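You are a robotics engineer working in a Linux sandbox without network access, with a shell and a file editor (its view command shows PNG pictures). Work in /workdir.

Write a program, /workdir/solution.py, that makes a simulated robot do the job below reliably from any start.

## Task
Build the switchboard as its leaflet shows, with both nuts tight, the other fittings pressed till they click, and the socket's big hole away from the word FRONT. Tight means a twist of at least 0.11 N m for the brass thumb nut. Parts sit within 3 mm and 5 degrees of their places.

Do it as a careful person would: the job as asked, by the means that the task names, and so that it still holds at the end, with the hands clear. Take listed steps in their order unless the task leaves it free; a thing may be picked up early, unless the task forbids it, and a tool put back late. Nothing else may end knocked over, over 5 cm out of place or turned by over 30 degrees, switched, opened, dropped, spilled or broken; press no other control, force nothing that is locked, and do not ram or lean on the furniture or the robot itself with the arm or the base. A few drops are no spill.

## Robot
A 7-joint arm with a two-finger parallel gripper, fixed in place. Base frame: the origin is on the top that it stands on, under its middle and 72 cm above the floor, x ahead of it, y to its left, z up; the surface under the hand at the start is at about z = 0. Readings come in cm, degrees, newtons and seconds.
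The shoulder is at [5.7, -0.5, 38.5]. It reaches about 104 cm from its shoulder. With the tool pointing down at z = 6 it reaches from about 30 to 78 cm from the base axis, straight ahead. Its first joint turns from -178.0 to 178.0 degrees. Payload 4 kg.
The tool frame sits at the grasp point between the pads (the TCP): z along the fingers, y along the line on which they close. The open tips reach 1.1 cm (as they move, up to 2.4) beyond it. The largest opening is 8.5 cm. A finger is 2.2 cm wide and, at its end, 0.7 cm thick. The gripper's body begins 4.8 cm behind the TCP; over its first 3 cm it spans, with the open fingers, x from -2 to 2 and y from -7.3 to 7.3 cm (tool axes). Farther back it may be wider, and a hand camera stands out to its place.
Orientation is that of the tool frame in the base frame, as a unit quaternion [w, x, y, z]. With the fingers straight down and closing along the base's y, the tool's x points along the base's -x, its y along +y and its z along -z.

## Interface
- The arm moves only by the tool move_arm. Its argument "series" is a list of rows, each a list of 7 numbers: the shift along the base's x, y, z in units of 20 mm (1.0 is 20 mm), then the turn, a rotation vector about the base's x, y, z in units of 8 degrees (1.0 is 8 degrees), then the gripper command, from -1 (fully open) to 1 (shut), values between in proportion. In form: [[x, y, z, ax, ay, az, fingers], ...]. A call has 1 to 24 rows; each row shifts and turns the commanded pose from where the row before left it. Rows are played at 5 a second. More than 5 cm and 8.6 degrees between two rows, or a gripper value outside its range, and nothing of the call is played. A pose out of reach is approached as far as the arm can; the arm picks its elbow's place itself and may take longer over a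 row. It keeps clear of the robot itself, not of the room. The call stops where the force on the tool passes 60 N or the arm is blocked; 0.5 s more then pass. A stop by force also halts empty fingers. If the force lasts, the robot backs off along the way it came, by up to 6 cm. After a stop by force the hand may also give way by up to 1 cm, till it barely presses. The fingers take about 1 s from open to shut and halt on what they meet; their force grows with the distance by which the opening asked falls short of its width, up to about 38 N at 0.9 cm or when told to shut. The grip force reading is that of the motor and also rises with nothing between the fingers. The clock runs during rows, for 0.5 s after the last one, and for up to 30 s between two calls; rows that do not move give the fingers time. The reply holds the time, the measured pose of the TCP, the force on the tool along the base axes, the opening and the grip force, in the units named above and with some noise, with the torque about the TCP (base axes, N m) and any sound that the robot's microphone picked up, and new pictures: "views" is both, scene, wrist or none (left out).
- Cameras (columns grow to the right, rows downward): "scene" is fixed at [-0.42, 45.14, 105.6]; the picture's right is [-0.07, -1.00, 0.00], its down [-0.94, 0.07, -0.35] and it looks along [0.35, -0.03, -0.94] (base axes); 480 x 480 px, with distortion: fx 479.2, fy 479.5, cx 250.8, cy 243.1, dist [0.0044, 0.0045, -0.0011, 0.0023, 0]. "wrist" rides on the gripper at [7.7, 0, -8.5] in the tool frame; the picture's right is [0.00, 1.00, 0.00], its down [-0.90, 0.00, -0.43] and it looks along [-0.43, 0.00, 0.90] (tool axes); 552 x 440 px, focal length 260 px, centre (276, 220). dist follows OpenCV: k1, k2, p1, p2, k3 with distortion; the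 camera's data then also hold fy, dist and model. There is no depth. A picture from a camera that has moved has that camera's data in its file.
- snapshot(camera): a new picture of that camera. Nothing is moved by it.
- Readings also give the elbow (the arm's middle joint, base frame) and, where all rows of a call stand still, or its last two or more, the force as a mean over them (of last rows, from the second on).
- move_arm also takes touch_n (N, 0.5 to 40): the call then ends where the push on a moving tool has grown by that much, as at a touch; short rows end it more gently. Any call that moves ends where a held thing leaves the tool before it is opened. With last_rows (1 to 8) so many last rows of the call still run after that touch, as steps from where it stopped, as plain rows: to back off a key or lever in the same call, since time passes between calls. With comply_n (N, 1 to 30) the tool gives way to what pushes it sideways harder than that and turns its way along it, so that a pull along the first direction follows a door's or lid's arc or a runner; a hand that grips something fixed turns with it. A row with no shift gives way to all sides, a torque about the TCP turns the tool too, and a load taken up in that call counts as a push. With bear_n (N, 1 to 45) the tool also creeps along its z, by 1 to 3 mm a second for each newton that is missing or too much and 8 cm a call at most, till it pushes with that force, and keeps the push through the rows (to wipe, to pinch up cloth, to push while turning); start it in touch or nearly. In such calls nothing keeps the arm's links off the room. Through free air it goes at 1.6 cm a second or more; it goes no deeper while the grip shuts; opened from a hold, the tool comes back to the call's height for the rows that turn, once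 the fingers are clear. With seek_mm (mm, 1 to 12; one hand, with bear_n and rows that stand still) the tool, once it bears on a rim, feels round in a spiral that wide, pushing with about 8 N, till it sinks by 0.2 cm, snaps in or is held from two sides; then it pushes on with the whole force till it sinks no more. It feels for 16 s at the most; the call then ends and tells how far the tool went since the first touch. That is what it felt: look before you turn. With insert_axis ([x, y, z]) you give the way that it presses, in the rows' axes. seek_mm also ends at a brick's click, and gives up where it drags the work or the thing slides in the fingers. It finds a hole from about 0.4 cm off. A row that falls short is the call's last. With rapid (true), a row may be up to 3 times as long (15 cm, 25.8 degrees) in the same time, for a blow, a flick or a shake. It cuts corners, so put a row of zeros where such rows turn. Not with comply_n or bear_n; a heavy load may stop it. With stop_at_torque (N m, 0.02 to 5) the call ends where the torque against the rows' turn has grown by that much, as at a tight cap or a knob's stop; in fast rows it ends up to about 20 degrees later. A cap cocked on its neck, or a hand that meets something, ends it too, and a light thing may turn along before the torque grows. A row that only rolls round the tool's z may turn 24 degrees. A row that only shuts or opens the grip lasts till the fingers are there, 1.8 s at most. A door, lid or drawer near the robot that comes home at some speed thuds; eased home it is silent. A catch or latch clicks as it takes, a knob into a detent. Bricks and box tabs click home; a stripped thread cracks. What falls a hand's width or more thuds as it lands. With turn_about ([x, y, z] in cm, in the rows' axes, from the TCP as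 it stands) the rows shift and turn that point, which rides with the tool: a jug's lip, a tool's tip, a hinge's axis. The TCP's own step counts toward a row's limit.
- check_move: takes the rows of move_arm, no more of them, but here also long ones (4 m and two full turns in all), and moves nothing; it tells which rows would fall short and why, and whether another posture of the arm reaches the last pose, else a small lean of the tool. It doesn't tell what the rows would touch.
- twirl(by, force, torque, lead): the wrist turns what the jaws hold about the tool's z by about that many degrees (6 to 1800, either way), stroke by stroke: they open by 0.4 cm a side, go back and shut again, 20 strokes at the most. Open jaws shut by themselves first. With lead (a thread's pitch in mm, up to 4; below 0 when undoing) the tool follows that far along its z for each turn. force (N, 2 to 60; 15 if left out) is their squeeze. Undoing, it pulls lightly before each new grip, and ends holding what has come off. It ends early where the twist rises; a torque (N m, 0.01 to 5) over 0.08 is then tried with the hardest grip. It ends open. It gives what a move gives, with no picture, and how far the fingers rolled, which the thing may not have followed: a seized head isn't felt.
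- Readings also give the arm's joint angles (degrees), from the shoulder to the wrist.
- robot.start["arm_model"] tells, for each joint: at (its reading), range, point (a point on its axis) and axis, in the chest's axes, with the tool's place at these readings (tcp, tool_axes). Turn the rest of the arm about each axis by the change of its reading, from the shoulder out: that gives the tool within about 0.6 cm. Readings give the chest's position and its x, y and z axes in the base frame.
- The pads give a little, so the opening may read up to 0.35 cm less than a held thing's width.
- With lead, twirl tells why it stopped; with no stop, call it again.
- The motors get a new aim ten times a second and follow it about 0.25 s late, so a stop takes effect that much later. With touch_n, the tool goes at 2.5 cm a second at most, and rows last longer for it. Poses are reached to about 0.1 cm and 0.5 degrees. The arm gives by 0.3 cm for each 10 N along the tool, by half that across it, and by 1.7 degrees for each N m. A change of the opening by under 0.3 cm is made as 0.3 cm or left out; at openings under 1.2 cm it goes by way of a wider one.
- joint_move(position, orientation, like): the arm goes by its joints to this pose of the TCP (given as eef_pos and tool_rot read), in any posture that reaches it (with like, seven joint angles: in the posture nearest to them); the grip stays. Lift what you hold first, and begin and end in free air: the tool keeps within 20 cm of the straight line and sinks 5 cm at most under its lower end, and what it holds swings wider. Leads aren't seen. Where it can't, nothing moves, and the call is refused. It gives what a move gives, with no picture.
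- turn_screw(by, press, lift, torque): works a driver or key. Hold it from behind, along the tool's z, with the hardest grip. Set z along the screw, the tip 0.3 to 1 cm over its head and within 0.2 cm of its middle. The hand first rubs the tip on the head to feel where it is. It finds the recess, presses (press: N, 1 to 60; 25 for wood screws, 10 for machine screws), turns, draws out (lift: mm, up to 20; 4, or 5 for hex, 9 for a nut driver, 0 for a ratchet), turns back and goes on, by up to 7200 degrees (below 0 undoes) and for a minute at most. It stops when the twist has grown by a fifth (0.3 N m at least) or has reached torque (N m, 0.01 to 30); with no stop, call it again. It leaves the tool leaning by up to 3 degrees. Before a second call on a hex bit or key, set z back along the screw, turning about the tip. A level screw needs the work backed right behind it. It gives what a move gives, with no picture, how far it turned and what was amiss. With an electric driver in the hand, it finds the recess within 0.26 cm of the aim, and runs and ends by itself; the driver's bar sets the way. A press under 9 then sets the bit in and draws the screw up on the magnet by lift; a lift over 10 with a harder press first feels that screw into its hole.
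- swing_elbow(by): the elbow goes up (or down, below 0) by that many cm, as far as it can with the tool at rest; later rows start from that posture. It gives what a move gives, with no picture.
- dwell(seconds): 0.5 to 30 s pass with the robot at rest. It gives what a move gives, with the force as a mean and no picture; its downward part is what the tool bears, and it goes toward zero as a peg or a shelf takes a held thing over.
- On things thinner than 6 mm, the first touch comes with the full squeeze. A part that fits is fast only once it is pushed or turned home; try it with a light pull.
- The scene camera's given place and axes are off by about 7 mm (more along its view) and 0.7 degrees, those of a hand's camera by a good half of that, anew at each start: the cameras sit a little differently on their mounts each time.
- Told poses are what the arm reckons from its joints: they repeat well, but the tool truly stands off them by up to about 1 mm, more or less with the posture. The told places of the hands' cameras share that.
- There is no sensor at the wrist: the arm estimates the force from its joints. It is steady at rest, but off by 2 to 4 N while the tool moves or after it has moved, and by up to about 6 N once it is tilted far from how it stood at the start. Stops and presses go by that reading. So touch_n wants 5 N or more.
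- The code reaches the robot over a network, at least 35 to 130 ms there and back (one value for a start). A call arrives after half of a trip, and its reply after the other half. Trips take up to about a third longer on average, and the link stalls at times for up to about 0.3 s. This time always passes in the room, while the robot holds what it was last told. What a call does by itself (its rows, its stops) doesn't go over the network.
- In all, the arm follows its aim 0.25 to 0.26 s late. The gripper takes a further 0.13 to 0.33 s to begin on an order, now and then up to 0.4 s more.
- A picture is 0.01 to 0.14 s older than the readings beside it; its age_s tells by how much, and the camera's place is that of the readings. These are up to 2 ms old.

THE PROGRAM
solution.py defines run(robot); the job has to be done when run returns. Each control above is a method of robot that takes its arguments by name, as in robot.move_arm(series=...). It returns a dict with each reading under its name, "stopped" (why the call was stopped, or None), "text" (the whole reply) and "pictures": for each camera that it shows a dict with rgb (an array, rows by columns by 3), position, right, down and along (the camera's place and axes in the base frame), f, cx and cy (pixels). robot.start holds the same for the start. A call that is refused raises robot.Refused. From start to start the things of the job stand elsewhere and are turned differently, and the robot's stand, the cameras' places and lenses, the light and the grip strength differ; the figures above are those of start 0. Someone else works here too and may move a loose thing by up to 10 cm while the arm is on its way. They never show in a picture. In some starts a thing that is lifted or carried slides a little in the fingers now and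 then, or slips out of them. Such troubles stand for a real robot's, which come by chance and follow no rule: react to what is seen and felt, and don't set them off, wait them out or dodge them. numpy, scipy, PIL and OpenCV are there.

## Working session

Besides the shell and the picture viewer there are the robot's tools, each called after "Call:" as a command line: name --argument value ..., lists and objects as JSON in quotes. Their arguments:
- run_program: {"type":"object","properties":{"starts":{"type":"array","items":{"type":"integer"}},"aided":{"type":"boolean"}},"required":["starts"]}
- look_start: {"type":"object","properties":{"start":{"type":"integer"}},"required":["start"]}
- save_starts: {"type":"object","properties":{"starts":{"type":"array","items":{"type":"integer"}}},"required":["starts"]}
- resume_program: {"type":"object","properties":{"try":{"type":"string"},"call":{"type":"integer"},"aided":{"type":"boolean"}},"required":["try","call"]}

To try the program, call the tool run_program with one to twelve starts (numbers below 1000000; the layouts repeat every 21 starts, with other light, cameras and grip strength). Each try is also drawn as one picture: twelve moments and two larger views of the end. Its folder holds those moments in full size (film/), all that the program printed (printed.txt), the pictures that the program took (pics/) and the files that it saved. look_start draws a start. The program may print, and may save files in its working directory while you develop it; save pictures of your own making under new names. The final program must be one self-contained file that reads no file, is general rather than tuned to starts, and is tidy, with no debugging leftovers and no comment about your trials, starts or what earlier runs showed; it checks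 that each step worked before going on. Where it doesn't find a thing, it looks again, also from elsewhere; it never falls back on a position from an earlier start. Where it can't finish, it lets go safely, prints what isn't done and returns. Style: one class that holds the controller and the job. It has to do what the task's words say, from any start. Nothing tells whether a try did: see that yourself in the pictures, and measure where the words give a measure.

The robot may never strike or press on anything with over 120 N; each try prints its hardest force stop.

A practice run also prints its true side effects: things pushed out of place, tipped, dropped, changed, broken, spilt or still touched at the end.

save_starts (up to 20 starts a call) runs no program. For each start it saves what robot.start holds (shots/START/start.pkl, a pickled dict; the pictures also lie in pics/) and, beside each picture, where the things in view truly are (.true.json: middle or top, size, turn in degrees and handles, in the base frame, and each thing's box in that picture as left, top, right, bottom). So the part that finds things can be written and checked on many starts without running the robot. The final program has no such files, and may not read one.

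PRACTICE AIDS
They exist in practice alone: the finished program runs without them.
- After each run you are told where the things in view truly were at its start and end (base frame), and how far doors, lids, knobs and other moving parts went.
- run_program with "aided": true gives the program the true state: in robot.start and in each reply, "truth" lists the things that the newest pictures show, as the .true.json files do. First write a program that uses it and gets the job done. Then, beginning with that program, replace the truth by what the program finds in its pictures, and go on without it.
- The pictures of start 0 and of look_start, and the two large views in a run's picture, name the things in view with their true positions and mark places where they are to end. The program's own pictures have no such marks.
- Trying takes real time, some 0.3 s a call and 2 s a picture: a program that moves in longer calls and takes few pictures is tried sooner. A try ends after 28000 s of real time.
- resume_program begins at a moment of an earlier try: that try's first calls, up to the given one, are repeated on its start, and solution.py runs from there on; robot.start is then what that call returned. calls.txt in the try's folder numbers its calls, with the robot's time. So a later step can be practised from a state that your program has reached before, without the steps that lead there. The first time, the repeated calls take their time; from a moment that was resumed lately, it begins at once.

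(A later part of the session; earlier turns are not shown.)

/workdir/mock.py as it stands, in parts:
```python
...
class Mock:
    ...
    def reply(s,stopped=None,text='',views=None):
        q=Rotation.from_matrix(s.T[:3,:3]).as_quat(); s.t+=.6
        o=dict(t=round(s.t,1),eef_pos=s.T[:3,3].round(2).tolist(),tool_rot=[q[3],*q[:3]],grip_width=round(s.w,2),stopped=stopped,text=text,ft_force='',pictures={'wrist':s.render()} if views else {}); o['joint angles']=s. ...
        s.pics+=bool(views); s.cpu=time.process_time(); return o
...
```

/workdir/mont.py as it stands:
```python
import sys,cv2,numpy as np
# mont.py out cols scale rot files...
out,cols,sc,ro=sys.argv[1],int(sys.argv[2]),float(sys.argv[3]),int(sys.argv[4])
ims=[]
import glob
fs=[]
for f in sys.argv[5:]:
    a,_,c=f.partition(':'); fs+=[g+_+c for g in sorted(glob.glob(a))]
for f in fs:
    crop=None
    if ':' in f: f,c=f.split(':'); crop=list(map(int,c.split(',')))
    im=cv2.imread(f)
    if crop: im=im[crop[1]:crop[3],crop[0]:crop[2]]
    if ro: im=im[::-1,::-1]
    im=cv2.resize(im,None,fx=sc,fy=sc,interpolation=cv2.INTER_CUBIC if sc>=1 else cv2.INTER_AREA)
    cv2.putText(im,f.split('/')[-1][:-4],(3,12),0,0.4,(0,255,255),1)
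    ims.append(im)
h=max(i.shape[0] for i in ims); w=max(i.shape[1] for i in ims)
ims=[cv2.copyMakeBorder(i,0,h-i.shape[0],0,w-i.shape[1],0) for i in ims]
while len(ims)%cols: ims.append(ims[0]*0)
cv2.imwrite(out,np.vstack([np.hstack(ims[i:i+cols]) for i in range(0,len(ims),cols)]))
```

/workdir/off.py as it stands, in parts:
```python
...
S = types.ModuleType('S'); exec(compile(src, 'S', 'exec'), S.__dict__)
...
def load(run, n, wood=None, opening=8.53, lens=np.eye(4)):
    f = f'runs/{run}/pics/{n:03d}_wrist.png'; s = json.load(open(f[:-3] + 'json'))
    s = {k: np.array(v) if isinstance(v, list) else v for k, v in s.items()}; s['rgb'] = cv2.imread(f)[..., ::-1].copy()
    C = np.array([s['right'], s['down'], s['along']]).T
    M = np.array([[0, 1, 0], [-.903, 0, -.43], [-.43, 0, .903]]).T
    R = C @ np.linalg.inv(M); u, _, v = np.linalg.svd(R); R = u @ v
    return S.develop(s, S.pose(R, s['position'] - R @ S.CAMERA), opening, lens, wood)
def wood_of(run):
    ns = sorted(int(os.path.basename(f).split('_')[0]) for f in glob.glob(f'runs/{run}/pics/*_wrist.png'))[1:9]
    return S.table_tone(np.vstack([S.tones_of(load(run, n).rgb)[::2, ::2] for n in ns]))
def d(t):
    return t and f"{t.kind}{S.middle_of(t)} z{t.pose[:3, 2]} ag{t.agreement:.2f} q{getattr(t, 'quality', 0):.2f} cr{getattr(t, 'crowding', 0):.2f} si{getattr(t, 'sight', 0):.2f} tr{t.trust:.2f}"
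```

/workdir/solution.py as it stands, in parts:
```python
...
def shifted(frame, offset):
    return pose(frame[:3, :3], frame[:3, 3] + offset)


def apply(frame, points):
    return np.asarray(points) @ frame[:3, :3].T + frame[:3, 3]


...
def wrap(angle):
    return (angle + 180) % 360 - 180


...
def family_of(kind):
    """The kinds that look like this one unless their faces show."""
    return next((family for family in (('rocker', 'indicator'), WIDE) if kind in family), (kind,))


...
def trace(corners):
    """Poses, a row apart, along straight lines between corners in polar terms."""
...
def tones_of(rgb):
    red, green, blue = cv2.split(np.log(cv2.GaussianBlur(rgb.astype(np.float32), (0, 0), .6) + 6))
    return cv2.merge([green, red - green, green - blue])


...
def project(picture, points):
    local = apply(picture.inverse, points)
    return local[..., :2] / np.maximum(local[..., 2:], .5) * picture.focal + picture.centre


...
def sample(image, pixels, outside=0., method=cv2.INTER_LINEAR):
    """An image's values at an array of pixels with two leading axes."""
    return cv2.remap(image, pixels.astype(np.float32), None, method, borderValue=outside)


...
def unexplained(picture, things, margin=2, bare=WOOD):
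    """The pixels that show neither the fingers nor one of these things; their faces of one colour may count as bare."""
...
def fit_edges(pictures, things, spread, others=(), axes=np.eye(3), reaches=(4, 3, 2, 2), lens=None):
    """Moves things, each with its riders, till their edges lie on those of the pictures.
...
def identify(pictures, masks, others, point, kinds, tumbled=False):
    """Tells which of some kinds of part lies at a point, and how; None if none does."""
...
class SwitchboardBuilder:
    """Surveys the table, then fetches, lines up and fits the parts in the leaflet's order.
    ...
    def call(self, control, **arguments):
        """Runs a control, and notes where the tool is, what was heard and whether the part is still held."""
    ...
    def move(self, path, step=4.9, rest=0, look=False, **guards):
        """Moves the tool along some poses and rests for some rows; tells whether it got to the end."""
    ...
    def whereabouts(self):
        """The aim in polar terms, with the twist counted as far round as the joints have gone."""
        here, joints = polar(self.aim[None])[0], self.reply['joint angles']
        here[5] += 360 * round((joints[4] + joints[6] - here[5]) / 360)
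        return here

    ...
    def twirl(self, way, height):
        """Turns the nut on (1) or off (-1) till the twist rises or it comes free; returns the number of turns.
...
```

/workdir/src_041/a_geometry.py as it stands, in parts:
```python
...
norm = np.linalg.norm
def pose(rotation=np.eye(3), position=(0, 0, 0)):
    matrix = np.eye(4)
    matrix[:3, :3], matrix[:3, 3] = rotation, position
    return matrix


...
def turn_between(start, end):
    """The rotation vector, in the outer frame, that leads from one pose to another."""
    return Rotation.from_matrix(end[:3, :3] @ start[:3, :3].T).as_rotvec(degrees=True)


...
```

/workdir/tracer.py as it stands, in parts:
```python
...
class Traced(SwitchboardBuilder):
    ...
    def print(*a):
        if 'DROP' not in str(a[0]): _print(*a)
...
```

View /workdir/v/m.png

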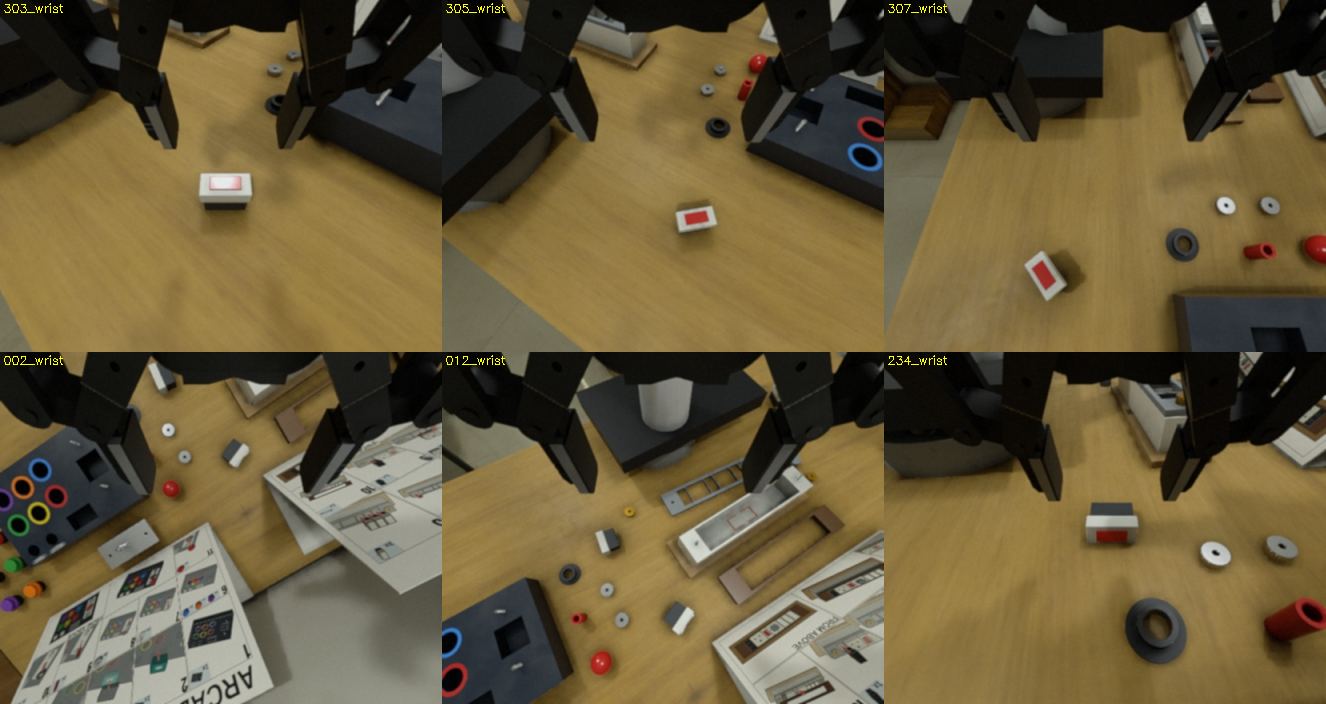

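```bash
cd /workdir; python3 mont.py v/m.png 4 .6 1 runs/041_start201/pics/{699,707,708,709,711,719,721,734,741,745,753,761}_wrist.png; grep -n "def read_marks" -A48 src/e_search.py; grep -n "def read_hollow" -B45 src/e_search.py | head -80
```

```text
184:def read_marks(pictures, thing):
185-    """Settles what a part's outline leaves open."""
186-    if thing.kind in ('knob', 'terminal'):
187-        read_ends(pictures, thing)
188-    elif thing.kind == 'cover':
189-        read_hollow(pictures, thing)
190-    elif thing.kind in family_of('rocker'):
191-        read_lens(pictures, thing)
192-    return thing
193-
194-
195-def lettering(pictures, base, side):
196-    """How much darker the base's board is where the word FRONT would be on this side; NaN if out of sight."""
197-    along = np.linspace(-3, 3, 61)
198-    strip = apply(base.pose, [(x, side * y, 1.22) for x in along for y in (3.2, 3.45, 3.7)])
199-    word, flanks = np.abs(along) < 1.25, np.abs(along) > 1.55
200-    darkness = [np.nan]
201-    for picture in pictures:
202-        if in_view(picture, strip).all() and not hidden(strip, picture.camera[:3, 3], base).any():
203-            profile = brightness(picture, strip).reshape(-1, 3).mean(1)
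204-            shading = np.polyval(np.polyfit(along[flanks], profile[flanks], 2), along)
205-            darkness.append((shading - profile)[word].mean())
206-    return np.fmax.reduce(darkness)
207-
208-
209-def stands_at(things, thing):
210-    """Whether one of some things stands where this one does."""
211-    return any(norm(middle_of(thing) - middle_of(other)) < 2 for other in things)
212-
213-
214-def distance_to(things, points):
215-    """The distance from each point to the nearest of some things; 99 if they are all far."""
216-    distance = np.full(points.shape[:-1], 99.)
217-    for thing in things:
218-        shape = thing.shape
219-        near = norm(points - middle_of(thing), axis=-1) < norm(shape.size) / 2 + 8
220-        local = apply(inv(thing.pose), points[near])
221-        boxes = zip(shape.low, shape.high) if thing.kind == 'base' else [(shape.low.min(0), shape.high.max(0))]
222-        for low, high in boxes:
223-            distance[near] = np.minimum(distance[near], norm(local - np.clip(local, low, high), axis=1))
224-    return distance
225-
226-
227-def merit(thing):
228-    return thing.score * (thing.agreement + 1)
229-
230-
231-def prop_up(pictures, masks, others, part):
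232-    """Tries whether a part that fits badly when flat on the table lies on, or leans against, some other thing."""
125-        if ray @ thing.pose[:3, 2] > .45 * norm(ray) and in_view(picture, lens).mean() > .6:
126-            tones = sample(tones_of(picture.rgb), project(picture, lens[in_view(picture, lens)])[None])[0]
127-            redness.append(np.percentile(tones[:, 1], 85) - picture.wood[1])
128-    if redness:
129-        thing.kind = 'indicator' if max(redness) > .1 else 'rocker'
130-        thing.shape = SHAPES[thing.kind]
131-
132-
133-def turn_over(thing):
134-    thing.pose = thing.pose @ pose(turn(X * 180), 2 * thing.shape.middle)
135-
136-
137-def bore_shows(picture, face):
138-    """The evidence that a face of the knob has the dark bore in its middle."""
139-    circle = np.array([turn(Z * angle) @ X for angle in range(0, 360, 30)])
140-    middle, ring = (brightness(picture, apply(face, circle * radius)) for radius in (.15, .8))
141-    if np.isnan([middle, ring]).mean() > .3:
142-        return 0
143-    return np.clip(np.nanpercentile(ring, 25) - np.nanmin(middle) - .2, -.2, .4)
144-
145-
146-def screws_show(picture, face):
147-    """The evidence that a face of the terminal has the rows of screws, whose hue repeats along it."""
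148-    along = np.linspace(-2.25, 2.25, 31)
149-    rows = apply(face, [[(x, y, 0) for x in along] for y in (-.55, .55)])
150-    if not in_view(picture, rows).all():
151-        return 0
152-    hue = sample(tones_of(picture.rgb), project(picture, rows))[..., 1].mean(0)
153-    return 2 * abs(((hue - hue.mean()) * np.exp(2j * np.pi * along / 1.8)).mean()) - .06
154-
155-
156-def read_ends(pictures, part):
157-    """Tells the top of the knob or the terminal from its underside, if a picture shows either."""
158-    wrong_way = 0
159-    for picture, side in product(pictures, (-1, 1)):
160-        face = shifted(part.pose, part.pose[:3, 2] * (side > 0) * part.shape.size[2])
161-        ray = picture.camera[:3, 3] - face[:3, 3]
162-        facing = side * ray @ face[:3, 2] / norm(ray)
163-        if facing * scale_at(picture, face[:3, 3]) > 5:
164-            underside = bore_shows(picture, face) if part.kind == 'knob' else -screws_show(picture, face)
165-            wrong_way += side * facing * underside
166-    if wrong_way > 0:
167-        turn_over(part)
168-
169-
170:def read_hollow(pictures, cover):
```

View /workdir/v/m.png

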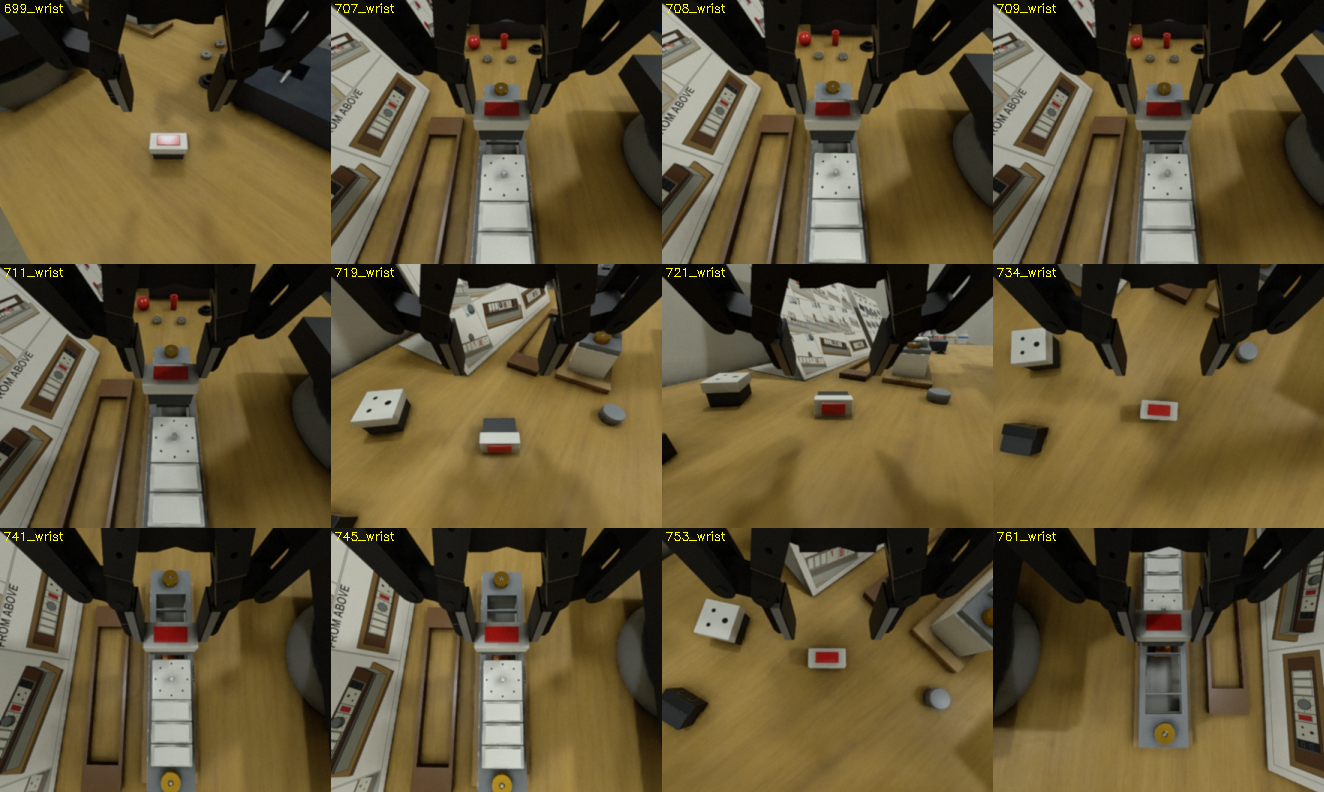

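```bash
cd /workdir; python3 - <<'EOF'
import json,numpy as np
np.set_printoptions(precision=3,suppress=True)
for n in (707,708,709,710,711,741,742,743,744,745,761):
    s=json.load(open(f'runs/041_start201/pics/{n}_wrist.json')); print(n,s['position'],s['right'],s['along'])
EOF
sed -n 116,131p src/e_search.py; grep -n "def develop" -A32 src/d_vision.py; grep -n "def tones_of" -A10 src/d_vision.py; grep -n "def new_thing" -A10 src/*.py; cat off.py; sed -n 640,672p runs/041_start201/calls.txt | tr '\n' ';'
```

```text
707 [30.36, 9.63, 22.95] [0.9991, 0.0427, 0.0053] [0.0278, -0.546, -0.8373]
708 [30.56, 9.5, 23.32] [0.9991, 0.0427, 0.0001] [0.0225, -0.5261, -0.8502]
709 [30.53, 9.68, 23.13] [0.9991, 0.0431, 0.0043] [0.0271, -0.5413, -0.8403]
710 [30.6, 9.79, 23.03] [0.9991, 0.0426, -0.0021] [0.0217, -0.5509, -0.8343]
711 [30.51, 9.52, 23.26] [0.9991, 0.0426, 0.0048] [0.0265, -0.5282, -0.8488]
741 [30.47, 5.47, 25.92] [0.9992, 0.0396, 0.0055] [0.0116, -0.155, -0.9879]
742 [30.56, 5.61, 25.84] [0.9992, 0.0398, 0.0033] [0.01, -0.1695, -0.9855]
743 [30.55, 5.62, 25.84] [0.9992, 0.0397, 0.0031] [0.0098, -0.1693, -0.9855]
744 [30.55, 5.61, 25.84] [0.9992, 0.0397, 0.0031] [0.0098, -0.1693, -0.9855]
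745 [30.55, 5.62, 25.84] [0.9992, 0.0397, 0.0031] [0.0098, -0.1693, -0.9855]
761 [30.49, -3.83, 24.47] [-0.9994, -0.0353, -0.002] [-0.0039, 0.1658, -0.9862]
    return new_thing('regulator', thing.pose)


def read_lens(pictures, thing):
    """Tells the indicator from a rocker by its red lens, if a picture shows its face."""
    lens = apply(thing.pose, [(x, y, FACE + .12) for x in (-.45, 0, .45) for y in np.linspace(-1.2, 1.2, 9)])
    redness = []
    for picture in pictures:
        ray = picture.camera[:3, 3] - lens.mean(0)
        if ray @ thing.pose[:3, 2] > .45 * norm(ray) and in_view(picture, lens).mean() > .6:
            tones = sample(tones_of(picture.rgb), project(picture, lens[in_view(picture, lens)])[None])[0]
            redness.append(np.percentile(tones[:, 1], 85) - picture.wood[1])
    if redness:
        thing.kind = 'indicator' if max(redness) > .1 else 'rocker'
        thing.shape = SHAPES[thing.kind]

63:def develop(shot, tool, opening, lens, wood):
64-    """Prepares a picture of the hand's camera for measuring."""
65-    left, _, right = np.linalg.svd(np.array([shot['right'], shot['down'], shot['along']]).T)
66-    rgb = np.asarray(shot['rgb'])
67-    tones = tones_of(rgb)
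68-    wood = table_tone(tones, wood)
69-    steps = np.clip(np.rint((tones - (wood + TONE_LOW).astype(np.float32)) / TONE_STEP.astype(np.float32)),
70-                    0, TONE_COUNT - 1).astype(np.int32)
71-    picture = SimpleNamespace(
72-        shot=shot, rgb=rgb, wood=wood, tool=tool, opening=opening, told=pose(left @ right, shot['position']),
73-        focal=shot['f'], centre=np.array([shot['cx'], shot['cy']]) - .5,
74-        tone=(steps[..., 0] * TONE_COUNT[1] + steps[..., 1]) * TONE_COUNT[2] + steps[..., 2])
75-    mount(picture, lens)
76-    return picture
77-
78-
79-def mount(picture, lens):
80-    """Corrects the camera's told place by its measured offset, and masks the fingers."""
81-    picture.camera = picture.told @ lens
82-    picture.inverse = inv(picture.camera)
83-    hand = np.zeros(picture.tone.shape, np.uint8)
84-    for (half, outline), side in product(finger_pieces(picture.opening), (-1, 1)):
85-        corners = apply(picture.tool, [(x, side * y, z) for x in (-half, half) for y, z in outline])
86-        cv2.fillConvexPoly(hand, cv2.convexHull(subpixels(project(picture, corners))), 1, shift=4)
87-    hand[-16:] = 1
88-    picture.clear = cv2.dilate(hand, np.ones((5, 5), np.uint8)) == 0
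89-
90-
91-def project(picture, points):
92-    local = apply(picture.inverse, points)
93-    return local[..., :2] / np.maximum(local[..., 2:], .5) * picture.focal + picture.centre
94-
95-
54:def tones_of(rgb):
55-    red, green, blue = cv2.split(np.log(cv2.GaussianBlur(rgb.astype(np.float32), (0, 0), .6) + 6))
56-    return cv2.merge([green, red - green, green - blue])
57-
58-
59-# ---------------------------------------------------------------------------------------------
60-# Pictures
61-
62-
63-def develop(shot, tool, opening, lens, wood):
64-    """Prepares a picture of the hand's camera for measuring."""
src/d_vision.py:150:def new_thing(kind, frame, propped=False, revisions=0):
src/d_vision.py-151-    """A thing as it is believed to lie; revisions counts how often a closer look has overturned that belief."""
src/d_vision.py-152-    return SimpleNamespace(kind=kind, shape=SHAPES[kind], pose=frame, propped=propped, revisions=revisions,
src/d_vision.py-153-                           agreement=0., trust=0., riders=[], silent=False)
src/d_vision.py-154-
src/d_vision.py-155-
src/d_vision.py-156-def move_thing(thing, motion):
src/d_vision.py-157-    for member in [thing, *thing.riders]:
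src/d_vision.py-158-        member.pose = motion @ member.pose
src/d_vision.py-159-
src/d_vision.py-160-
"""helpers to load a run's pictures offline"""
import json, glob, os, numpy as np, cv2, importlib.util, types, sys
src = ''.join(open('/workdir/src/' + f).read() for f in sorted(os.listdir('/workdir/src')) if f.endswith('.py'))
S = types.ModuleType('S'); exec(compile(src, 'S', 'exec'), S.__dict__)
np.set_printoptions(precision=2, suppress=True, linewidth=200)
def load(run, n, wood=None, opening=8.53, lens=np.eye(4)):
    f = f'runs/{run}/pics/{n:03d}_wrist.png'; s = json.load(open(f[:-3] + 'json'))
    s = {k: np.array(v) if isinstance(v, list) else v for k, v in s.items()}; s['rgb'] = cv2.imread(f)[..., ::-1].copy()
    C = np.array([s['right'], s['down'], s['along']]).T
    M = np.array([[0, 1, 0], [-.903, 0, -.43], [-.43, 0, .903]]).T
    R = C @ np.linalg.inv(M); u, _, v = np.linalg.svd(R); R = u @ v
    return S.develop(s, S.pose(R, s['position'] - R @ S.CAMERA), opening, lens, wood)
def wood_of(run):
    ns = sorted(int(os.path.basename(f).split('_')[0]) for f in glob.glob(f'runs/{run}/pics/*_wrist.png'))[1:9]
    return S.table_tone(np.vstack([S.tones_of(load(run, n).rgb)[::2, ::2] for n in ns]))
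def d(t):
    return t and f"{t.kind}{S.middle_of(t)} z{t.pose[:3, 2]} ag{t.agreement:.2f} q{getattr(t, 'quality', 0):.2f} cr{getattr(t, 'crowding', 0):.2f} si{getattr(t, 'sight', 0):.2f} tr{t.trust:.2f}"
640 1818.9 s check_move;641 1821.6 s move_arm;642 1822.1 s check_move;643 1825.1 s move_arm;644 1829.7 s check_move;645 1833.1 s move_arm;646 1833.7 s check_move;647 1834.5 s move_arm;648 1837.0 s move_arm;649 1838.8 s move_arm;650 1840.0 s move_arm;651 1841.0 s check_move;652 1846.4 s move_arm;653 1850.3 s move_arm;654 1853.8 s move_arm;655 1857.1 s move_arm;656 1860.2 s move_arm;657 1863.7 s move_arm;658 1864.8 s check_move;659 1868.6 s move_arm;660 1870.5 s move_arm;661 1872.1 s move_arm;662 1873.2 s move_arm;663 1873.7 s check_move;664 1875.7 s move_arm;665 1877.0 s check_move;666 1880.0 s move_arm;667 1880.6 s check_move;668 1881.3 s move_arm;669 1884.1 s move_arm;670 1886.4 s move_arm;671 1887.7 s move_arm;672 1889.2 s check_move;
```

```bash
cd /workdir; sed -n 100,166p runs/041_start195/calls.txt | awk '{printf "%s %d %s; ",$1,$2,substr($4,1,5)}'; echo; cat replay.py; cat > dr.py <<'EOF'
import pickle,sys,numpy as np
from off import S
from scipy.spatial.transform import Rotation as R
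for run in sys.argv[1:]:
    L=pickle.load(open(f'runs/{run}/calls.pkl','rb')); st=pickle.load(open(f'runs/{run}/start.pkl','rb'))
    def P(o): w,x,y,z=o['tool_rot']; return S.pose(R.from_quat([x,y,z,w]).as_matrix(),o['eef_pos'])
    aim=P(st); since=0; out=[]
    for i,(n,k,o) in enumerate(L):
        if n=='check_move': continue
        t=P(o)
        if n=='move_arm':
            for r in k['series']:
                aim=S.pose(R.from_rotvec(np.radians(np.array(r[3:6])*8)).as_matrix()@aim[:3,:3],aim[:3,3]+2*np.array(r[:3])); since+=1
        if o['stopped'] or 'out of reach' in o['text'] or n!='move_arm' or 'bear_n' in k: aim=t; since=0
        elif 'views' in k: out.append((i,since,*(t-aim)[:3,3],*S.turn_between(aim,t)))
    out=np.array(out); d=np.linalg.norm(out[:,2:5],axis=1); a=np.linalg.norm(out[:,5:],axis=1)
    print(run,len(out),'pos pct',np.percentile(d,[50,90,99,100]),'ang',np.percentile(a,[50,90,99,100]))
    print(out[np.argsort(-d)[:3]])
EOF
python3 dr.py 040_start188 040_start189 037_start170 037_start171 037_start175 036_start161
```

```text
100 377 move_; 101 378 move_; 102 379 move_; 103 380 move_; 104 382 move_; 105 383 move_; 106 385 move_; 107 386 move_; 108 421 twirl; 109 422 move_; 110 465 twirl; 111 496 twirl; 112 497 move_; 113 535 twirl; 114 537 move_; 115 546 move_; 116 557 move_; 117 568 move_; 118 581 move_; 119 593 move_; 120 608 move_; 121 622 move_; 122 637 move_; 123 653 move_; 124 672 move_; 125 691 move_; 126 709 move_; 127 727 move_; 128 746 move_; 129 765 move_; 130 786 move_; 131 804 move_; 132 828 move_; 133 850 move_; 134 872 move_; 135 900 move_; 136 925 move_; 137 951 move_; 138 979 move_; 139 992 move_; 140 1004 move_; 141 1016 move_; 142 1027 move_; 143 1032 check; 144 1036 move_; 145 1038 move_; 146 1039 move_; 147 1041 move_;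 148 1048 move_; 149 1058 joint; 150 1059 check; 151 1063 move_; 152 1064 check; 153 1065 move_; 154 1068 move_; 155 1069 move_; 156 1071 move_; 157 1071 check; 158 1075 move_; 159 1076 move_; 160 1077 move_; 161 1079 move_; 162 1080 move_; 163 1082 move_; 164 1083 move_; 165 1085 move_; 166 1086 move_; 
"""replay.py SOLFILE RUN...: replays logged runs, and saves the state at each measure_hold into RUN/holds.pkl"""
import sys, pickle, glob, json, copy, re, os, importlib.util, numpy as np, cv2
def load(path):
    spec = importlib.util.spec_from_file_location('sol', path); m = importlib.util.module_from_spec(spec); sys.modules['sol']=m; spec.loader.exec_module(m); return m
class Done(BaseException): pass
class Refused(Exception): pass
def pic(run, name):
    j = json.load(open(f'{run}/pics/{name}.json')); return j, cv2.imread(f'{run}/pics/{name}.png')[..., ::-1].copy()
class Replay:
    Refused = Refused
    def __init__(s, run):
        s.log = pickle.load(open(run + '/calls.pkl', 'rb')); s.n = 0; s.run = run
        s.names = [os.path.basename(f)[:-4] for f in sorted(glob.glob(run + '/pics/*_wrist.png'), key=lambda f: int(os.path.basename(f).split('_')[0]))][1:]
        st = run.split('start')[-1]
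        s.start = pickle.load(open(f'{run}/start.pkl' if os.path.exists(f'{run}/start.pkl') else f'shots/{st}/start.pkl', 'rb'))
    def __getattr__(s, name):
        def f(**k):
            if s.n >= len(s.log): raise Done
            nm, kk, o = s.log[s.n]; s.n += 1
            if nm != name: print('diverged at', s.n, nm, name); raise Done
            if 'wrist' in o.get('pictures', {}):
                s.last = s.names.pop(0); o['pictures']['wrist']['rgb'] = pic(s.run, s.last)[1]
            return o
        return f
if __name__ == '__main__':
    m = load(sys.argv[1])
    for run in sys.argv[2:]:
        r = Replay(run); out = []
        class B(m.SwitchboardBuilder):
            def measure_hold(s, picture):
                d = dict(run=run, name=r.last, shot=picture.shot, tool=s.tool, opening=s.reply['grip_width'], lens=s.lens, wood=s.wood, kind=s.held.kind,
                         prior=s.grasp.hold.copy(), width=s.grasp.width, truth=s.reply.get('truth'), base=s.base.pose.copy(), step=s.steps[0])
                ok = super().measure_hold(picture); d['post'] = s.grasp.hold.copy(); out.append(d); return ok
            def recognise(s, part):
                seen = super().recognise(part)
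                if seen:
                    P = s.picture(); recs.append(dict(run=run, name=r.last, shot=P.shot, tool=s.tool, opening=s.reply['grip_width'], lens=s.lens, wood=s.wood, kind=seen.kind, pose=seen.pose.copy(), truth=s.reply.get('truth')))
                return seen
        recs = []
        try: B(r).build()
        except Done: pass
        pickle.dump(out, open(run + '/holds.pkl', 'wb')); pickle.dump(recs, open(run + '/recs.pkl', 'wb')); print(run, len(out), r.n, len(r.log))
040_start188 48 pos pct [0.07 0.12 0.18 0.22] ang [0.29 0.51 0.65 0.65]
[[ 31.   126.     0.04  -0.04   0.21   0.29   0.02  -0.08]
 [448.   111.     0.07  -0.09  -0.09  -0.52   0.04  -0.18]
 [218.     8.    -0.01  -0.    -0.13  -0.32   0.    -0.32]]
040_start189 74 pos pct [0.08 0.14 0.2  0.22] ang [0.25 0.43 0.63 0.77]
[[186.   101.     0.07  -0.06  -0.2   -0.19  -0.43   0.08]
 [ 73.   171.    -0.18   0.08   0.02   0.02  -0.03  -0.34]
 [193.   135.     0.05  -0.05  -0.17  -0.56  -0.41   0.32]]
037_start170 51 pos pct [0.06 0.13 0.18 0.18] ang [0.29 0.47 0.58 0.59]
[[152.   177.    -0.05   0.03   0.17  -0.23  -0.05  -0.16]
 [148.   159.    -0.03   0.08   0.15  -0.05   0.13  -0.03]
 [161.   232.     0.04  -0.11   0.07  -0.23  -0.12  -0.27]]
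037_start171 56 pos pct [0.08 0.13 0.18 0.2 ] ang [0.29 0.5  0.77 0.79]
[[176.   138.     0.09  -0.08  -0.16  -0.15  -0.01  -0.01]
 [287.    45.    -0.07  -0.06  -0.14  -0.12   0.4    0.08]
 [114.    29.    -0.01  -0.14   0.08  -0.1   -0.06   0.1 ]]
037_start175 46 pos pct [0.08 0.12 0.16 0.16] ang [0.35 0.45 0.55 0.55]
[[108.    59.    -0.12  -0.04  -0.1    0.01   0.14   0.5 ]
 [110.    69.    -0.14  -0.02  -0.08   0.06   0.05   0.37]
 [219.   101.     0.03   0.12   0.03   0.29   0.24   0.12]]
036_start161 159 pos pct [0.1  0.17 0.24 0.47] ang [0.28 0.49 0.7  0.81]
[[1116.     23.      0.03   -0.11   -0.46    0.01    0.06    0.23]
 [ 210.    410.     -0.02    0.03    0.27   -0.39   -0.13   -0.01]
 [ 140.    137.      0.02   -0.08    0.2     0.     -0.      0.26]]
```

```bash
cd /workdir; cp sol_041.py solution.py; cat >> solution.py <<'EOF'


def short(r):
    return ' | '.join(l for l in r['text'].split('\n') if not l.startswith(('chest', 'moment')))[:700]
def run(robot):
    np.set_printoptions(precision=1, suppress=True)
    print(short(robot.start))
    b = SwitchboardBuilder(robot); b.opening = 2.98
    h = b.tool[2, 3]
    b.twirl(-1, h); print(short(b.reply))
    b.opening = 0
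    b.move([shifted(b.aim, 3 * Z)], step=.5, touch_n=25); print(short(b.reply), b.whereabouts())
    azimuth, *_, twist = b.whereabouts()
    here = b.whereabouts(); goal = np.array([azimuth, 28, 31, 0, -29, twist]); top = here.copy(); top[2] = 25
    b.move(trace(np.array([here, top, goal]))); print(short(b.reply), b.whereabouts())
    x, y, z, w = Rotation.from_matrix(b.aim[:3, :3]).as_quat()
    like = [float(angle) for angle in (azimuth, 8, 0, 128, 0, 15, wrap(twist))]
    for extra in (dict(like=like), {}):
        try:
            b.call('joint_move', position=b.aim[:3, 3].tolist(), orientation=[w, x, y, z], **extra); print('OK', short(b.reply)); break
        except robot.Refused as e: print('REFUSED', like, e)
EOF
```

```text
(no output)
```

Call:
resume_program --try "041_start195" --call 110

```text
start 195: the program ran to its end; ended at 541 s after 7 calls; force stops 0; side effects: sw nut1 is still touched; picture: runs/042_start195/film.png
truly, at the start (base frame, cm): switchboard base middle [26.0, 28.6, 3.7], turned -93.0 degrees; grid frame middle [14.0, 26.7, 0.4], turned -90.0 degrees; terminal block middle [3.1, 56.3, 0.8], turned 2.0 degrees; brass thumb nut middle [10.0, 45.2, 0.5], turned -76.0 degrees; brass thumb nut middle [19.9, 4.2, 0.5], turned -17.0 degrees; rocker module middle [23.4, 62.1, 1.1], turned -165.0 degrees; rocker module middle [31.6, 72.9, 1.1], turned 179.0 degrees; rocker module middle [51.9, 13.9, 1.1], turned -18.0 degrees; fan regulator module middle [25.8, 54.2, 2.3], turned 160.0 degrees; red indicator module middle [31.9, 8.6, 1.1], turned -84.0 degrees; socket module middle [33.0, 56.7, 1.8], turned -96.0 degrees; black charger module middle [5.1, 37.6, 1.1], turned -134.0 degrees; cover plate middle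 [35.8, 30.0, 0.7], turned -90.0 degrees; regulator knob middle [25.2, 68.9, 0.8], turned -60.0 degrees; ball top middle [33.8, -7.2, 1.6], turned -90.0 degrees; arcade stick leaflet middle [53.1, -25.5, 13.3], turned -90.0 degrees
truly, at the end (base frame, cm): switchboard base middle [25.9, 28.6, 3.7], turned -93.0 degrees; grid frame middle [26.0, 28.5, 6.0], turned -93.0 degrees; terminal block middle [25.9, 28.6, 2.4], turned -93.0 degrees; brass thumb nut middle [26.6, 41.0, 6.8], turned -108.0 degrees; brass thumb nut middle [39.5, 28.1, 29.6], turned 32.0 degrees; rocker module middle [23.4, 62.1, 1.1], turned -165.0 degrees; rocker module middle [31.6, 72.9, 1.1], turned 179.0 degrees; fan regulator module middle [25.8, 54.2, 2.3], turned 160.0 degrees; socket module middle [33.0, 56.7, 1.8], turned -96.0 degrees; black charger module middle [5.1, 37.6, 1.1], turned -134.0 degrees; cover plate middle [35.8, 30.0, 0.7], turned -90.0 degrees; regulator knob middle [25.2, 68.9, 0.8], turned -60.0 degrees; switchboard leaflet middle [51.8, 47.2, 13.3], turned -86.0 degrees
t: 465.7 | eef_pos: [25.27, 16.08, 8.84] | tool_rot: [0.001, 0.819, -0.574, 0.002] | ft_force: [-1.4, 1.8, -0.9] | mean force: [-1.4, 1.62, -1.07] | grip_width: 3.04 | finger_force: 0.0 | joint angles: [37.4, 39.1, -3.3, 143.4, -44.0, -3.4, -66.2] | elbow: [27.4, 15.71, 71.2] | fingers rolled: 367.0 | strokes: 5 | stopped: the twist at the wrist rose to the torque asked for
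t: 535.3 | eef_pos: [25.24, 16.19, 9.46] | tool_rot: [0.001, 0.766, -0.643, -0.001] | ft_force: [-0.9, -0.4, -0.8] | grip_width: 1.91 | finger_force: 33.0 | joint angles: [55.6, 38.8, 21.5, 143.8, 88.3, -13.3, 153.2] | elbow: [21.51, 21.6, 71.08] | fingers rolled: -440.0 | strokes: 3 | stopped: it has come off its thread and is still held
t: 537.1 | eef_pos: [25.17, 16.2, 12.5] | tool_rot: [0.001, 0.767, -0.642, -0.001] | ft_force: [-1.1, 0.8, 0.3] | grip_width: 1.91 | finger_force: 33.1 | joint angles: [62.8, 33.1, 30.9, 143.3, 114.3, -18.0, 128.6] | elbow: [17.2, 20.4, 73.5] | joints allow a turn about the tool's z of: [320.0, -110.0] [ 40.   25.2  12.5   0.1   0.1 240. ]
t: 541.3 | eef_pos: [38.94, 27.63, 31.03] | tool_rot: [-0.247, 0.743, -0.62, 0.046] | ft_force: [-1.0, 1.5, -1.8] | grip_width: 1.91 | finger_force: 32.4 | joint angles: [107.1, 32.6, 96.1, 128.7, 111.0, -46.1, 129.9] | elbow: [0.38, 22.6, 73.61] | joints allow a turn about the tool's z of: [310.0, 0.0] [ 40.  28.  31.  -0. -29. 240.]
REFUSED [39.96547928324428, 8.0, 0.0, 128.0, 0.0, 15.0, -119.98739472465621] it found no way there; nothing moved
REFUSED [39.96547928324428, 8.0, 0.0, 128.0, 0.0, 15.0, -119.98739472465621] it found no way there; nothing moved
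```

```bash
cd /workdir; cp sol_041.py solution.py; cat >> solution.py <<'EOF'


def short(r):
    return ' | '.join(l for l in r['text'].split('\n') if not l.startswith(('chest', 'moment', 'tool_rot', 'ft_', 'mean', 'elbow', 'finger_f')))[:400]
def run(robot):
    np.set_printoptions(precision=1, suppress=True)
    b = SwitchboardBuilder(robot); b.opening = 2.98
    h = 8.75
    stops = 0
    for k in range(8):
        b.move([shifted(b.tool, Z * (h - b.tool[2, 3]))], rest=1)
        b.call('twirl', by=450, force=15, lead=7, torque=.2); print(short(b.reply))
        stops = stops + 1 if b.reply['stopped'] else 0
        if stops == 3: break
EOF
python3 - <<'EOF'
import pickle,glob,numpy as np
tot=[];hs=[]
for f in sorted(glob.glob('/workdir/runs/0[34]*/calls.pkl')):
    L=pickle.load(open(f,'rb')); a=0
    for n,k,o in L:
        if n=='twirl' and k['by']>0:
            a+=abs(o['fingers rolled'])
            if o['stopped']: tot.append((int(a),round(o['joint angles'][5]))); hs.append(o['eef_pos'][2]); a=0
        elif n=='twirl': a=0
print(sorted(tot)); print(np.percentile(hs,[5,50,95]))
EOF
grep -n "NUT_TURNS\|NUT_PITCH" src/*.py | head -4
```

```text
[(0, 34), (0, 35), (150, 8), (270, 35), (1791, 40), (2121, 21), (2127, 41), (2130, 10), (2134, 0), (2137, 48), (2137, 49), (2137, 49), (2143, 49), (2144, 10), (2147, 46), (2151, 4), (2151, 39), (2152, 39), (2154, 11), (2154, 14), (2155, 12), (2155, 45), (2156, 15), (2156, 16), (2156, 36), (2156, 41), (2156, 53), (2157, 44), (2157, 52), (2159, 38), (2162, 43), (2163, 38), (2164, 7), (2164, 10), (2164, 51), (2165, 21), (2165, 25), (2165, 33), (2165, 34), (2165, 40), (2166, 6), (2166, 12), (2166, 24), (2166, 24), (2166, 25), (2166, 36), (2166, 38), (2166, 38), (2166, 38), (2166, 39), (2169, 40), (2170, 26), (2171, 41), (2172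, 13), (2173, -11), (2173, 13), (2173, 19), (2173, 24), (2173, 27), (2173, 40), (2173, 41), (2174, 8), (2175, 9), (2175, 41), (2175, 43), (2175, 45), (2175, 46), (2176, -13), (2176, 22), (2176, 22), (2176, 28), (2176, 35), (2176, 35), (2176, 42), (2176, 43), (2176, 44), (2176, 47), (2177, 44), (2179, 20), (2180, 45), (2181, 29), (2181, 30), (2182, 29), (2183, 14), (2183, 31), (2183, 41), (2183, 46), (2185, 9), (2185, 10), (2185, 17), (2185, 18), (2185, 39), (2185, 40), (2185, 45), (2186, 13), (2186, 15), (2186, 15), (2186, 17), (2186, 19), (2186, 21), (2188, 14), (2190, 15), (2191, 10), (2191, 17), (2191, 41), (2193, 25), (2193, 39), (2194, 0), (2194, 18), (2194, 41), (2195, 28), (2195, 30), (2196, 12), (2198, 10), (2200, 11), (2201, 32), (2203, 17), (2204, 42), (2206, 15), (2207, -2), (2207, 15), (2208, 14), (2212, 34), (2214, 5), (2225, 4), (2233, 40)]
[8.89  9.05  9.255]
src/b_shapes.py:8:STUD_X, NUT_PITCH, NUT_TURNS = 12.4, .07, 6
src/g_job.py:756:            self.call('twirl', by=450 * way, force=15, lead=NUT_PITCH * 10 * way, torque=.2 if way > 0 else .6)
src/g_job.py:776:        if turned - self.twirl(-1, start[2, 3]) > NUT_TURNS:
src/g_job.py:791:        tight = turned > .7 * NUT_TURNS and 'rose to the torque' in (self.reply['stopped'] or '')
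```

Call:
resume_program --try "041_start195" --call 110

```text
start 195: the program crashed; ended at 467 s after 2 calls; force stops 0; side effects: sw grid is still touched; picture: runs/043_start195/film.png
truly, at the start (base frame, cm): switchboard base middle [26.0, 28.6, 3.7], turned -93.0 degrees; grid frame middle [14.0, 26.7, 0.4], turned -90.0 degrees; terminal block middle [3.1, 56.3, 0.8], turned 2.0 degrees; brass thumb nut middle [10.0, 45.2, 0.5], turned -76.0 degrees; brass thumb nut middle [19.9, 4.2, 0.5], turned -17.0 degrees; rocker module middle [23.4, 62.1, 1.1], turned -165.0 degrees; rocker module middle [31.6, 72.9, 1.1], turned 179.0 degrees; rocker module middle [51.9, 13.9, 1.1], turned -18.0 degrees; fan regulator module middle [25.8, 54.2, 2.3], turned 160.0 degrees; red indicator module middle [31.9, 8.6, 1.1], turned -84.0 degrees; socket module middle [33.0, 56.7, 1.8], turned -96.0 degrees; black charger module middle [5.1, 37.6, 1.1], turned -134.0 degrees; cover plate middle [35.8, 30.0, 0.7], turned -90.0 degrees; regulator knob middle [25.2, 68.9, 0.8], turned -60.0 degrees; ball top middle [33.8, -7.2, 1.6], turned -90.0 degrees; arcade stick leaflet middle [53.1, -25.5, 13.3], turned -90.0 degrees
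truly, at the end (base frame, cm): switchboard base middle [25.9, 28.6, 3.7], turned -93.0 degrees; grid frame middle [26.0, 28.5, 6.0], turned -93.0 degrees; terminal block middle [25.9, 28.6, 2.4], turned -93.0 degrees; brass thumb nut middle [26.6, 41.0, 6.8], turned -108.0 degrees; brass thumb nut middle [25.2, 16.2, 7.1], turned -136.0 degrees; rocker module middle [23.4, 62.1, 1.1], turned -165.0 degrees; rocker module middle [31.6, 72.9, 1.1], turned 179.0 degrees; rocker module middle [51.9, 13.9, 1.1], turned -18.0 degrees; fan regulator module middle [25.8, 54.2, 2.3], turned 160.0 degrees; red indicator module middle [31.9, 8.6, 1.1], turned -84.0 degrees; socket module middle [33.0, 56.7, 1.8], turned -96.0 degrees; black charger module middle [5.1, 37.6, 1.1], turned -134.0 degrees; cover plate middle [35.8, 30.0, 0.7], turned -90.0 degrees; regulator knob middle [25.2, 68.9, 0.8], turned -60.0 degrees; steel thumb nut middle [23.8, -1.5, 0.5], turned -90.0 degrees; steel thumb nut middle [29.8, -1.5, 0.5], turned -90.0 degrees
Traceback (most recent call last):
  File "solution.py", line 2116, in run
    b.call('twirl', by=450, force=15, lead=7, torque=.2); print(short(b.reply))
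    ~~~~~~^^^^^^^^^^^^^^^^^^^^^^^^^^^^^^^^^^^^^^^^^^^^^^
  File "solution.py", line 1232, in call
    self.reply = getattr(self.robot, control)(**arguments)
                 ~~~~~~~~~~~~~~~~~~~~~~~~~~~~^^^^^^^^^^^^^
Refused: 7 is not a number from -4 to 4
```

```bash
cd /workdir; sed -i 's/lead=7, torque=.2/lead=.7, torque=.2/; s/h = 8.75/h = 8.9/' solution.py
```

```text
(no output)
```

Call:
resume_program --try "041_start195" --call 110

```text
start 195: the program ran to its end; ended at 619 s after 10 calls; force stops 0; side effects: none; picture: runs/044_start195/film.png
truly, at the start (base frame, cm): switchboard base middle [26.0, 28.6, 3.7], turned -93.0 degrees; grid frame middle [14.0, 26.7, 0.4], turned -90.0 degrees; terminal block middle [3.1, 56.3, 0.8], turned 2.0 degrees; brass thumb nut middle [10.0, 45.2, 0.5], turned -76.0 degrees; brass thumb nut middle [19.9, 4.2, 0.5], turned -17.0 degrees; rocker module middle [23.4, 62.1, 1.1], turned -165.0 degrees; rocker module middle [31.6, 72.9, 1.1], turned 179.0 degrees; rocker module middle [51.9, 13.9, 1.1], turned -18.0 degrees; fan regulator module middle [25.8, 54.2, 2.3], turned 160.0 degrees; red indicator module middle [31.9, 8.6, 1.1], turned -84.0 degrees; socket module middle [33.0, 56.7, 1.8], turned -96.0 degrees; black charger module middle [5.1, 37.6, 1.1], turned -134.0 degrees; cover plate middle [35.8, 30.0, 0.7], turned -90.0 degrees; regulator knob middle [25.2, 68.9, 0.8], turned -60.0 degrees; ball top middle [33.8, -7.2, 1.6], turned -90.0 degrees; arcade stick leaflet middle [53.1, -25.5, 13.3], turned -90.0 degrees
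truly, at the end (base frame, cm): switchboard base middle [25.9, 28.6, 3.7], turned -93.0 degrees; grid frame middle [26.0, 28.5, 6.0], turned -93.0 degrees; terminal block middle [25.9, 28.6, 2.4], turned -93.0 degrees; brass thumb nut middle [26.6, 40.9, 6.8], turned -108.0 degrees; brass thumb nut middle [25.2, 16.2, 6.8], turned -26.0 degrees; rocker module middle [23.4, 62.1, 1.1], turned -165.0 degrees; rocker module middle [31.6, 72.9, 1.1], turned 179.0 degrees; rocker module middle [51.9, 13.9, 1.1], turned -18.0 degrees; fan regulator module middle [25.8, 54.2, 2.3], turned 160.0 degrees; red indicator module middle [31.9, 8.6, 1.1], turned -84.0 degrees; socket module middle [33.0, 56.7, 1.8], turned -96.0 degrees; black charger module middle [5.1, 37.6, 1.1], turned -134.0 degrees; cover plate middle [35.8, 30.0, 0.7], turned -90.0 degrees; regulator knob middle [25.2, 68.9, 0.8], turned -60.0 degrees; steel thumb nut middle [23.8, -1.5, 0.5], turned -90.0 degrees; steel thumb nut middle [29.8, -1.5, 0.5], turned -90.0 degrees
t: 502.3 | eef_pos: [25.2, 16.12, 8.82] | grip_width: 2.97 | joint angles: [26.5, 41.0, -18.4, 143.0, -79.6, -12.4, -121.7] | fingers rolled: 450.0 | strokes: 4
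t: 548.4 | eef_pos: [25.23, 16.11, 8.82] | grip_width: 2.97 | joint angles: [37.4, 39.1, -3.4, 143.5, -41.9, -3.6, -68.9] | fingers rolled: 450.0 | strokes: 4
t: 593.2 | eef_pos: [25.19, 16.04, 8.85] | grip_width: 2.97 | joint angles: [35.6, 39.3, -6.0, 143.8, -52.7, -5.3, -71.5] | fingers rolled: 425.0 | strokes: 5 | stopped: the twist at the wrist rose to the torque asked for
t: 606.1 | eef_pos: [25.18, 16.02, 8.89] | grip_width: 2.97 | joint angles: [35.4, 39.2, -6.3, 143.8, -55.6, -5.3, -74.3] | fingers rolled: 2.0 | strokes: 2 | stopped: the twist at the wrist rose to the torque asked for
t: 618.9 | eef_pos: [25.18, 16.0, 8.88] | grip_width: 2.97 | joint angles: [35.1, 39.2, -6.5, 143.7, -57.3, -5.3, -75.8] | fingers rolled: 2.0 | strokes: 2 | stopped: the twist at the wrist rose to the torque asked for
```

```bash
cd /workdir; cp sol_041.py solution.py; cat >> solution.py <<'EOF'


def short(r):
    return ' | '.join(l for l in r['text'].split('\n') if not l.startswith(('chest', 'moment', 'tool_rot', 'ft_', 'mean', 'elbow', 'finger_f')))[:400]
def run(robot):
    np.set_printoptions(precision=1, suppress=True)
    b = SwitchboardBuilder(robot); b.opening = 2.98
    h = b.tool[2, 3]
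    b.twirl(-1, h)
    b.opening = 0
    b.move([shifted(b.aim, 3 * Z)], step=.5, touch_n=25)
    az0, *_, tw0 = b.whereabouts()
    here = b.whereabouts(); top = here.copy(); top[2] = 25
    b.move(trace(np.array([here, top])))
    for azimuth, twist in ((az0, tw0), (az0, 90), (az0, 0), (az0, -90), (az0 - 30, 0)):
        b.move(trace(np.array([b.whereabouts(), [azimuth, 28, 31, 0, -29, twist]]))); print(short(b.reply), b.whereabouts())
        x, y, z, w = Rotation.from_matrix(b.aim[:3, :3]).as_quat()
        like = [float(angle) for angle in (azimuth, 8, 0, 128, 0, 15, wrap(twist))]
        try:
            b.call('joint_move', position=b.aim[:3, 3].tolist(), orientation=[w, x, y, z], like=like); print('OK', short(b.reply)); break
        except robot.Refused as e: print('REFUSED', e)
EOF
cat > ln.py <<'EOF'
from off import *
run='041_start201'; wood=wood_of(run)
def red(run,n,centre,kinds=('rocker',),op=6.1):
    P=load(run,n,wood,op); masks=[S.unexplained(P,[])]
    t=S.identify([P],masks,[],np.array(centre),S.family_of('rocker'),False)
    S.fit_edges([P],[t],S.ON_TABLE,[],reaches=(5,3,2))
    T=S.tones_of(P.rgb)
    print(n,d(t),'wood',P.wood)
    for name,pts in dict(lens=[(x,y) for x in (-.45,0,.45) for y in np.linspace(-1.2,1.2,9)],wide=[(x,y) for x in np.linspace(-.75,.75,11) for y in np.linspace(-1.5,1.5,21)],frame=[(x,y) for x in (-.6,0,.6) for y in (-1.9,1.9)]).items():
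        p=S.apply(t.pose,[(x,y,S.FACE+.12) for x,y in pts]); v=S.sample(T,S.project(P,p)[None])[0]
        print('  ',name,np.percentile(v[:,1],[15,50,85,95]),np.percentile(v[:,0],[15,50,85]))
for n in (303,699,305): red(run,n,[7.5,-31,1.8])
EOF
python3 ln.py
```

```text
Traceback (most recent call last):
  File "/workdir/ln.py", line 12, in <module>
    for n in (303,699,305): red(run,n,[7.5,-31,1.8])
                            ~~~^^^^^^^^^^^^^^^^^^^^^
  File "/workdir/ln.py", line 6, in red
    S.fit_edges([P],[t],S.ON_TABLE,[],reaches=(5,3,2))
    ~~~~~~~~~~~^^^^^^^^^^^^^^^^^^^^^^^^^^^^^^^^^^^^^^^
  File "S", line 627, in fit_edges
AttributeError: 'NoneType' object has no attribute 'riders'
```

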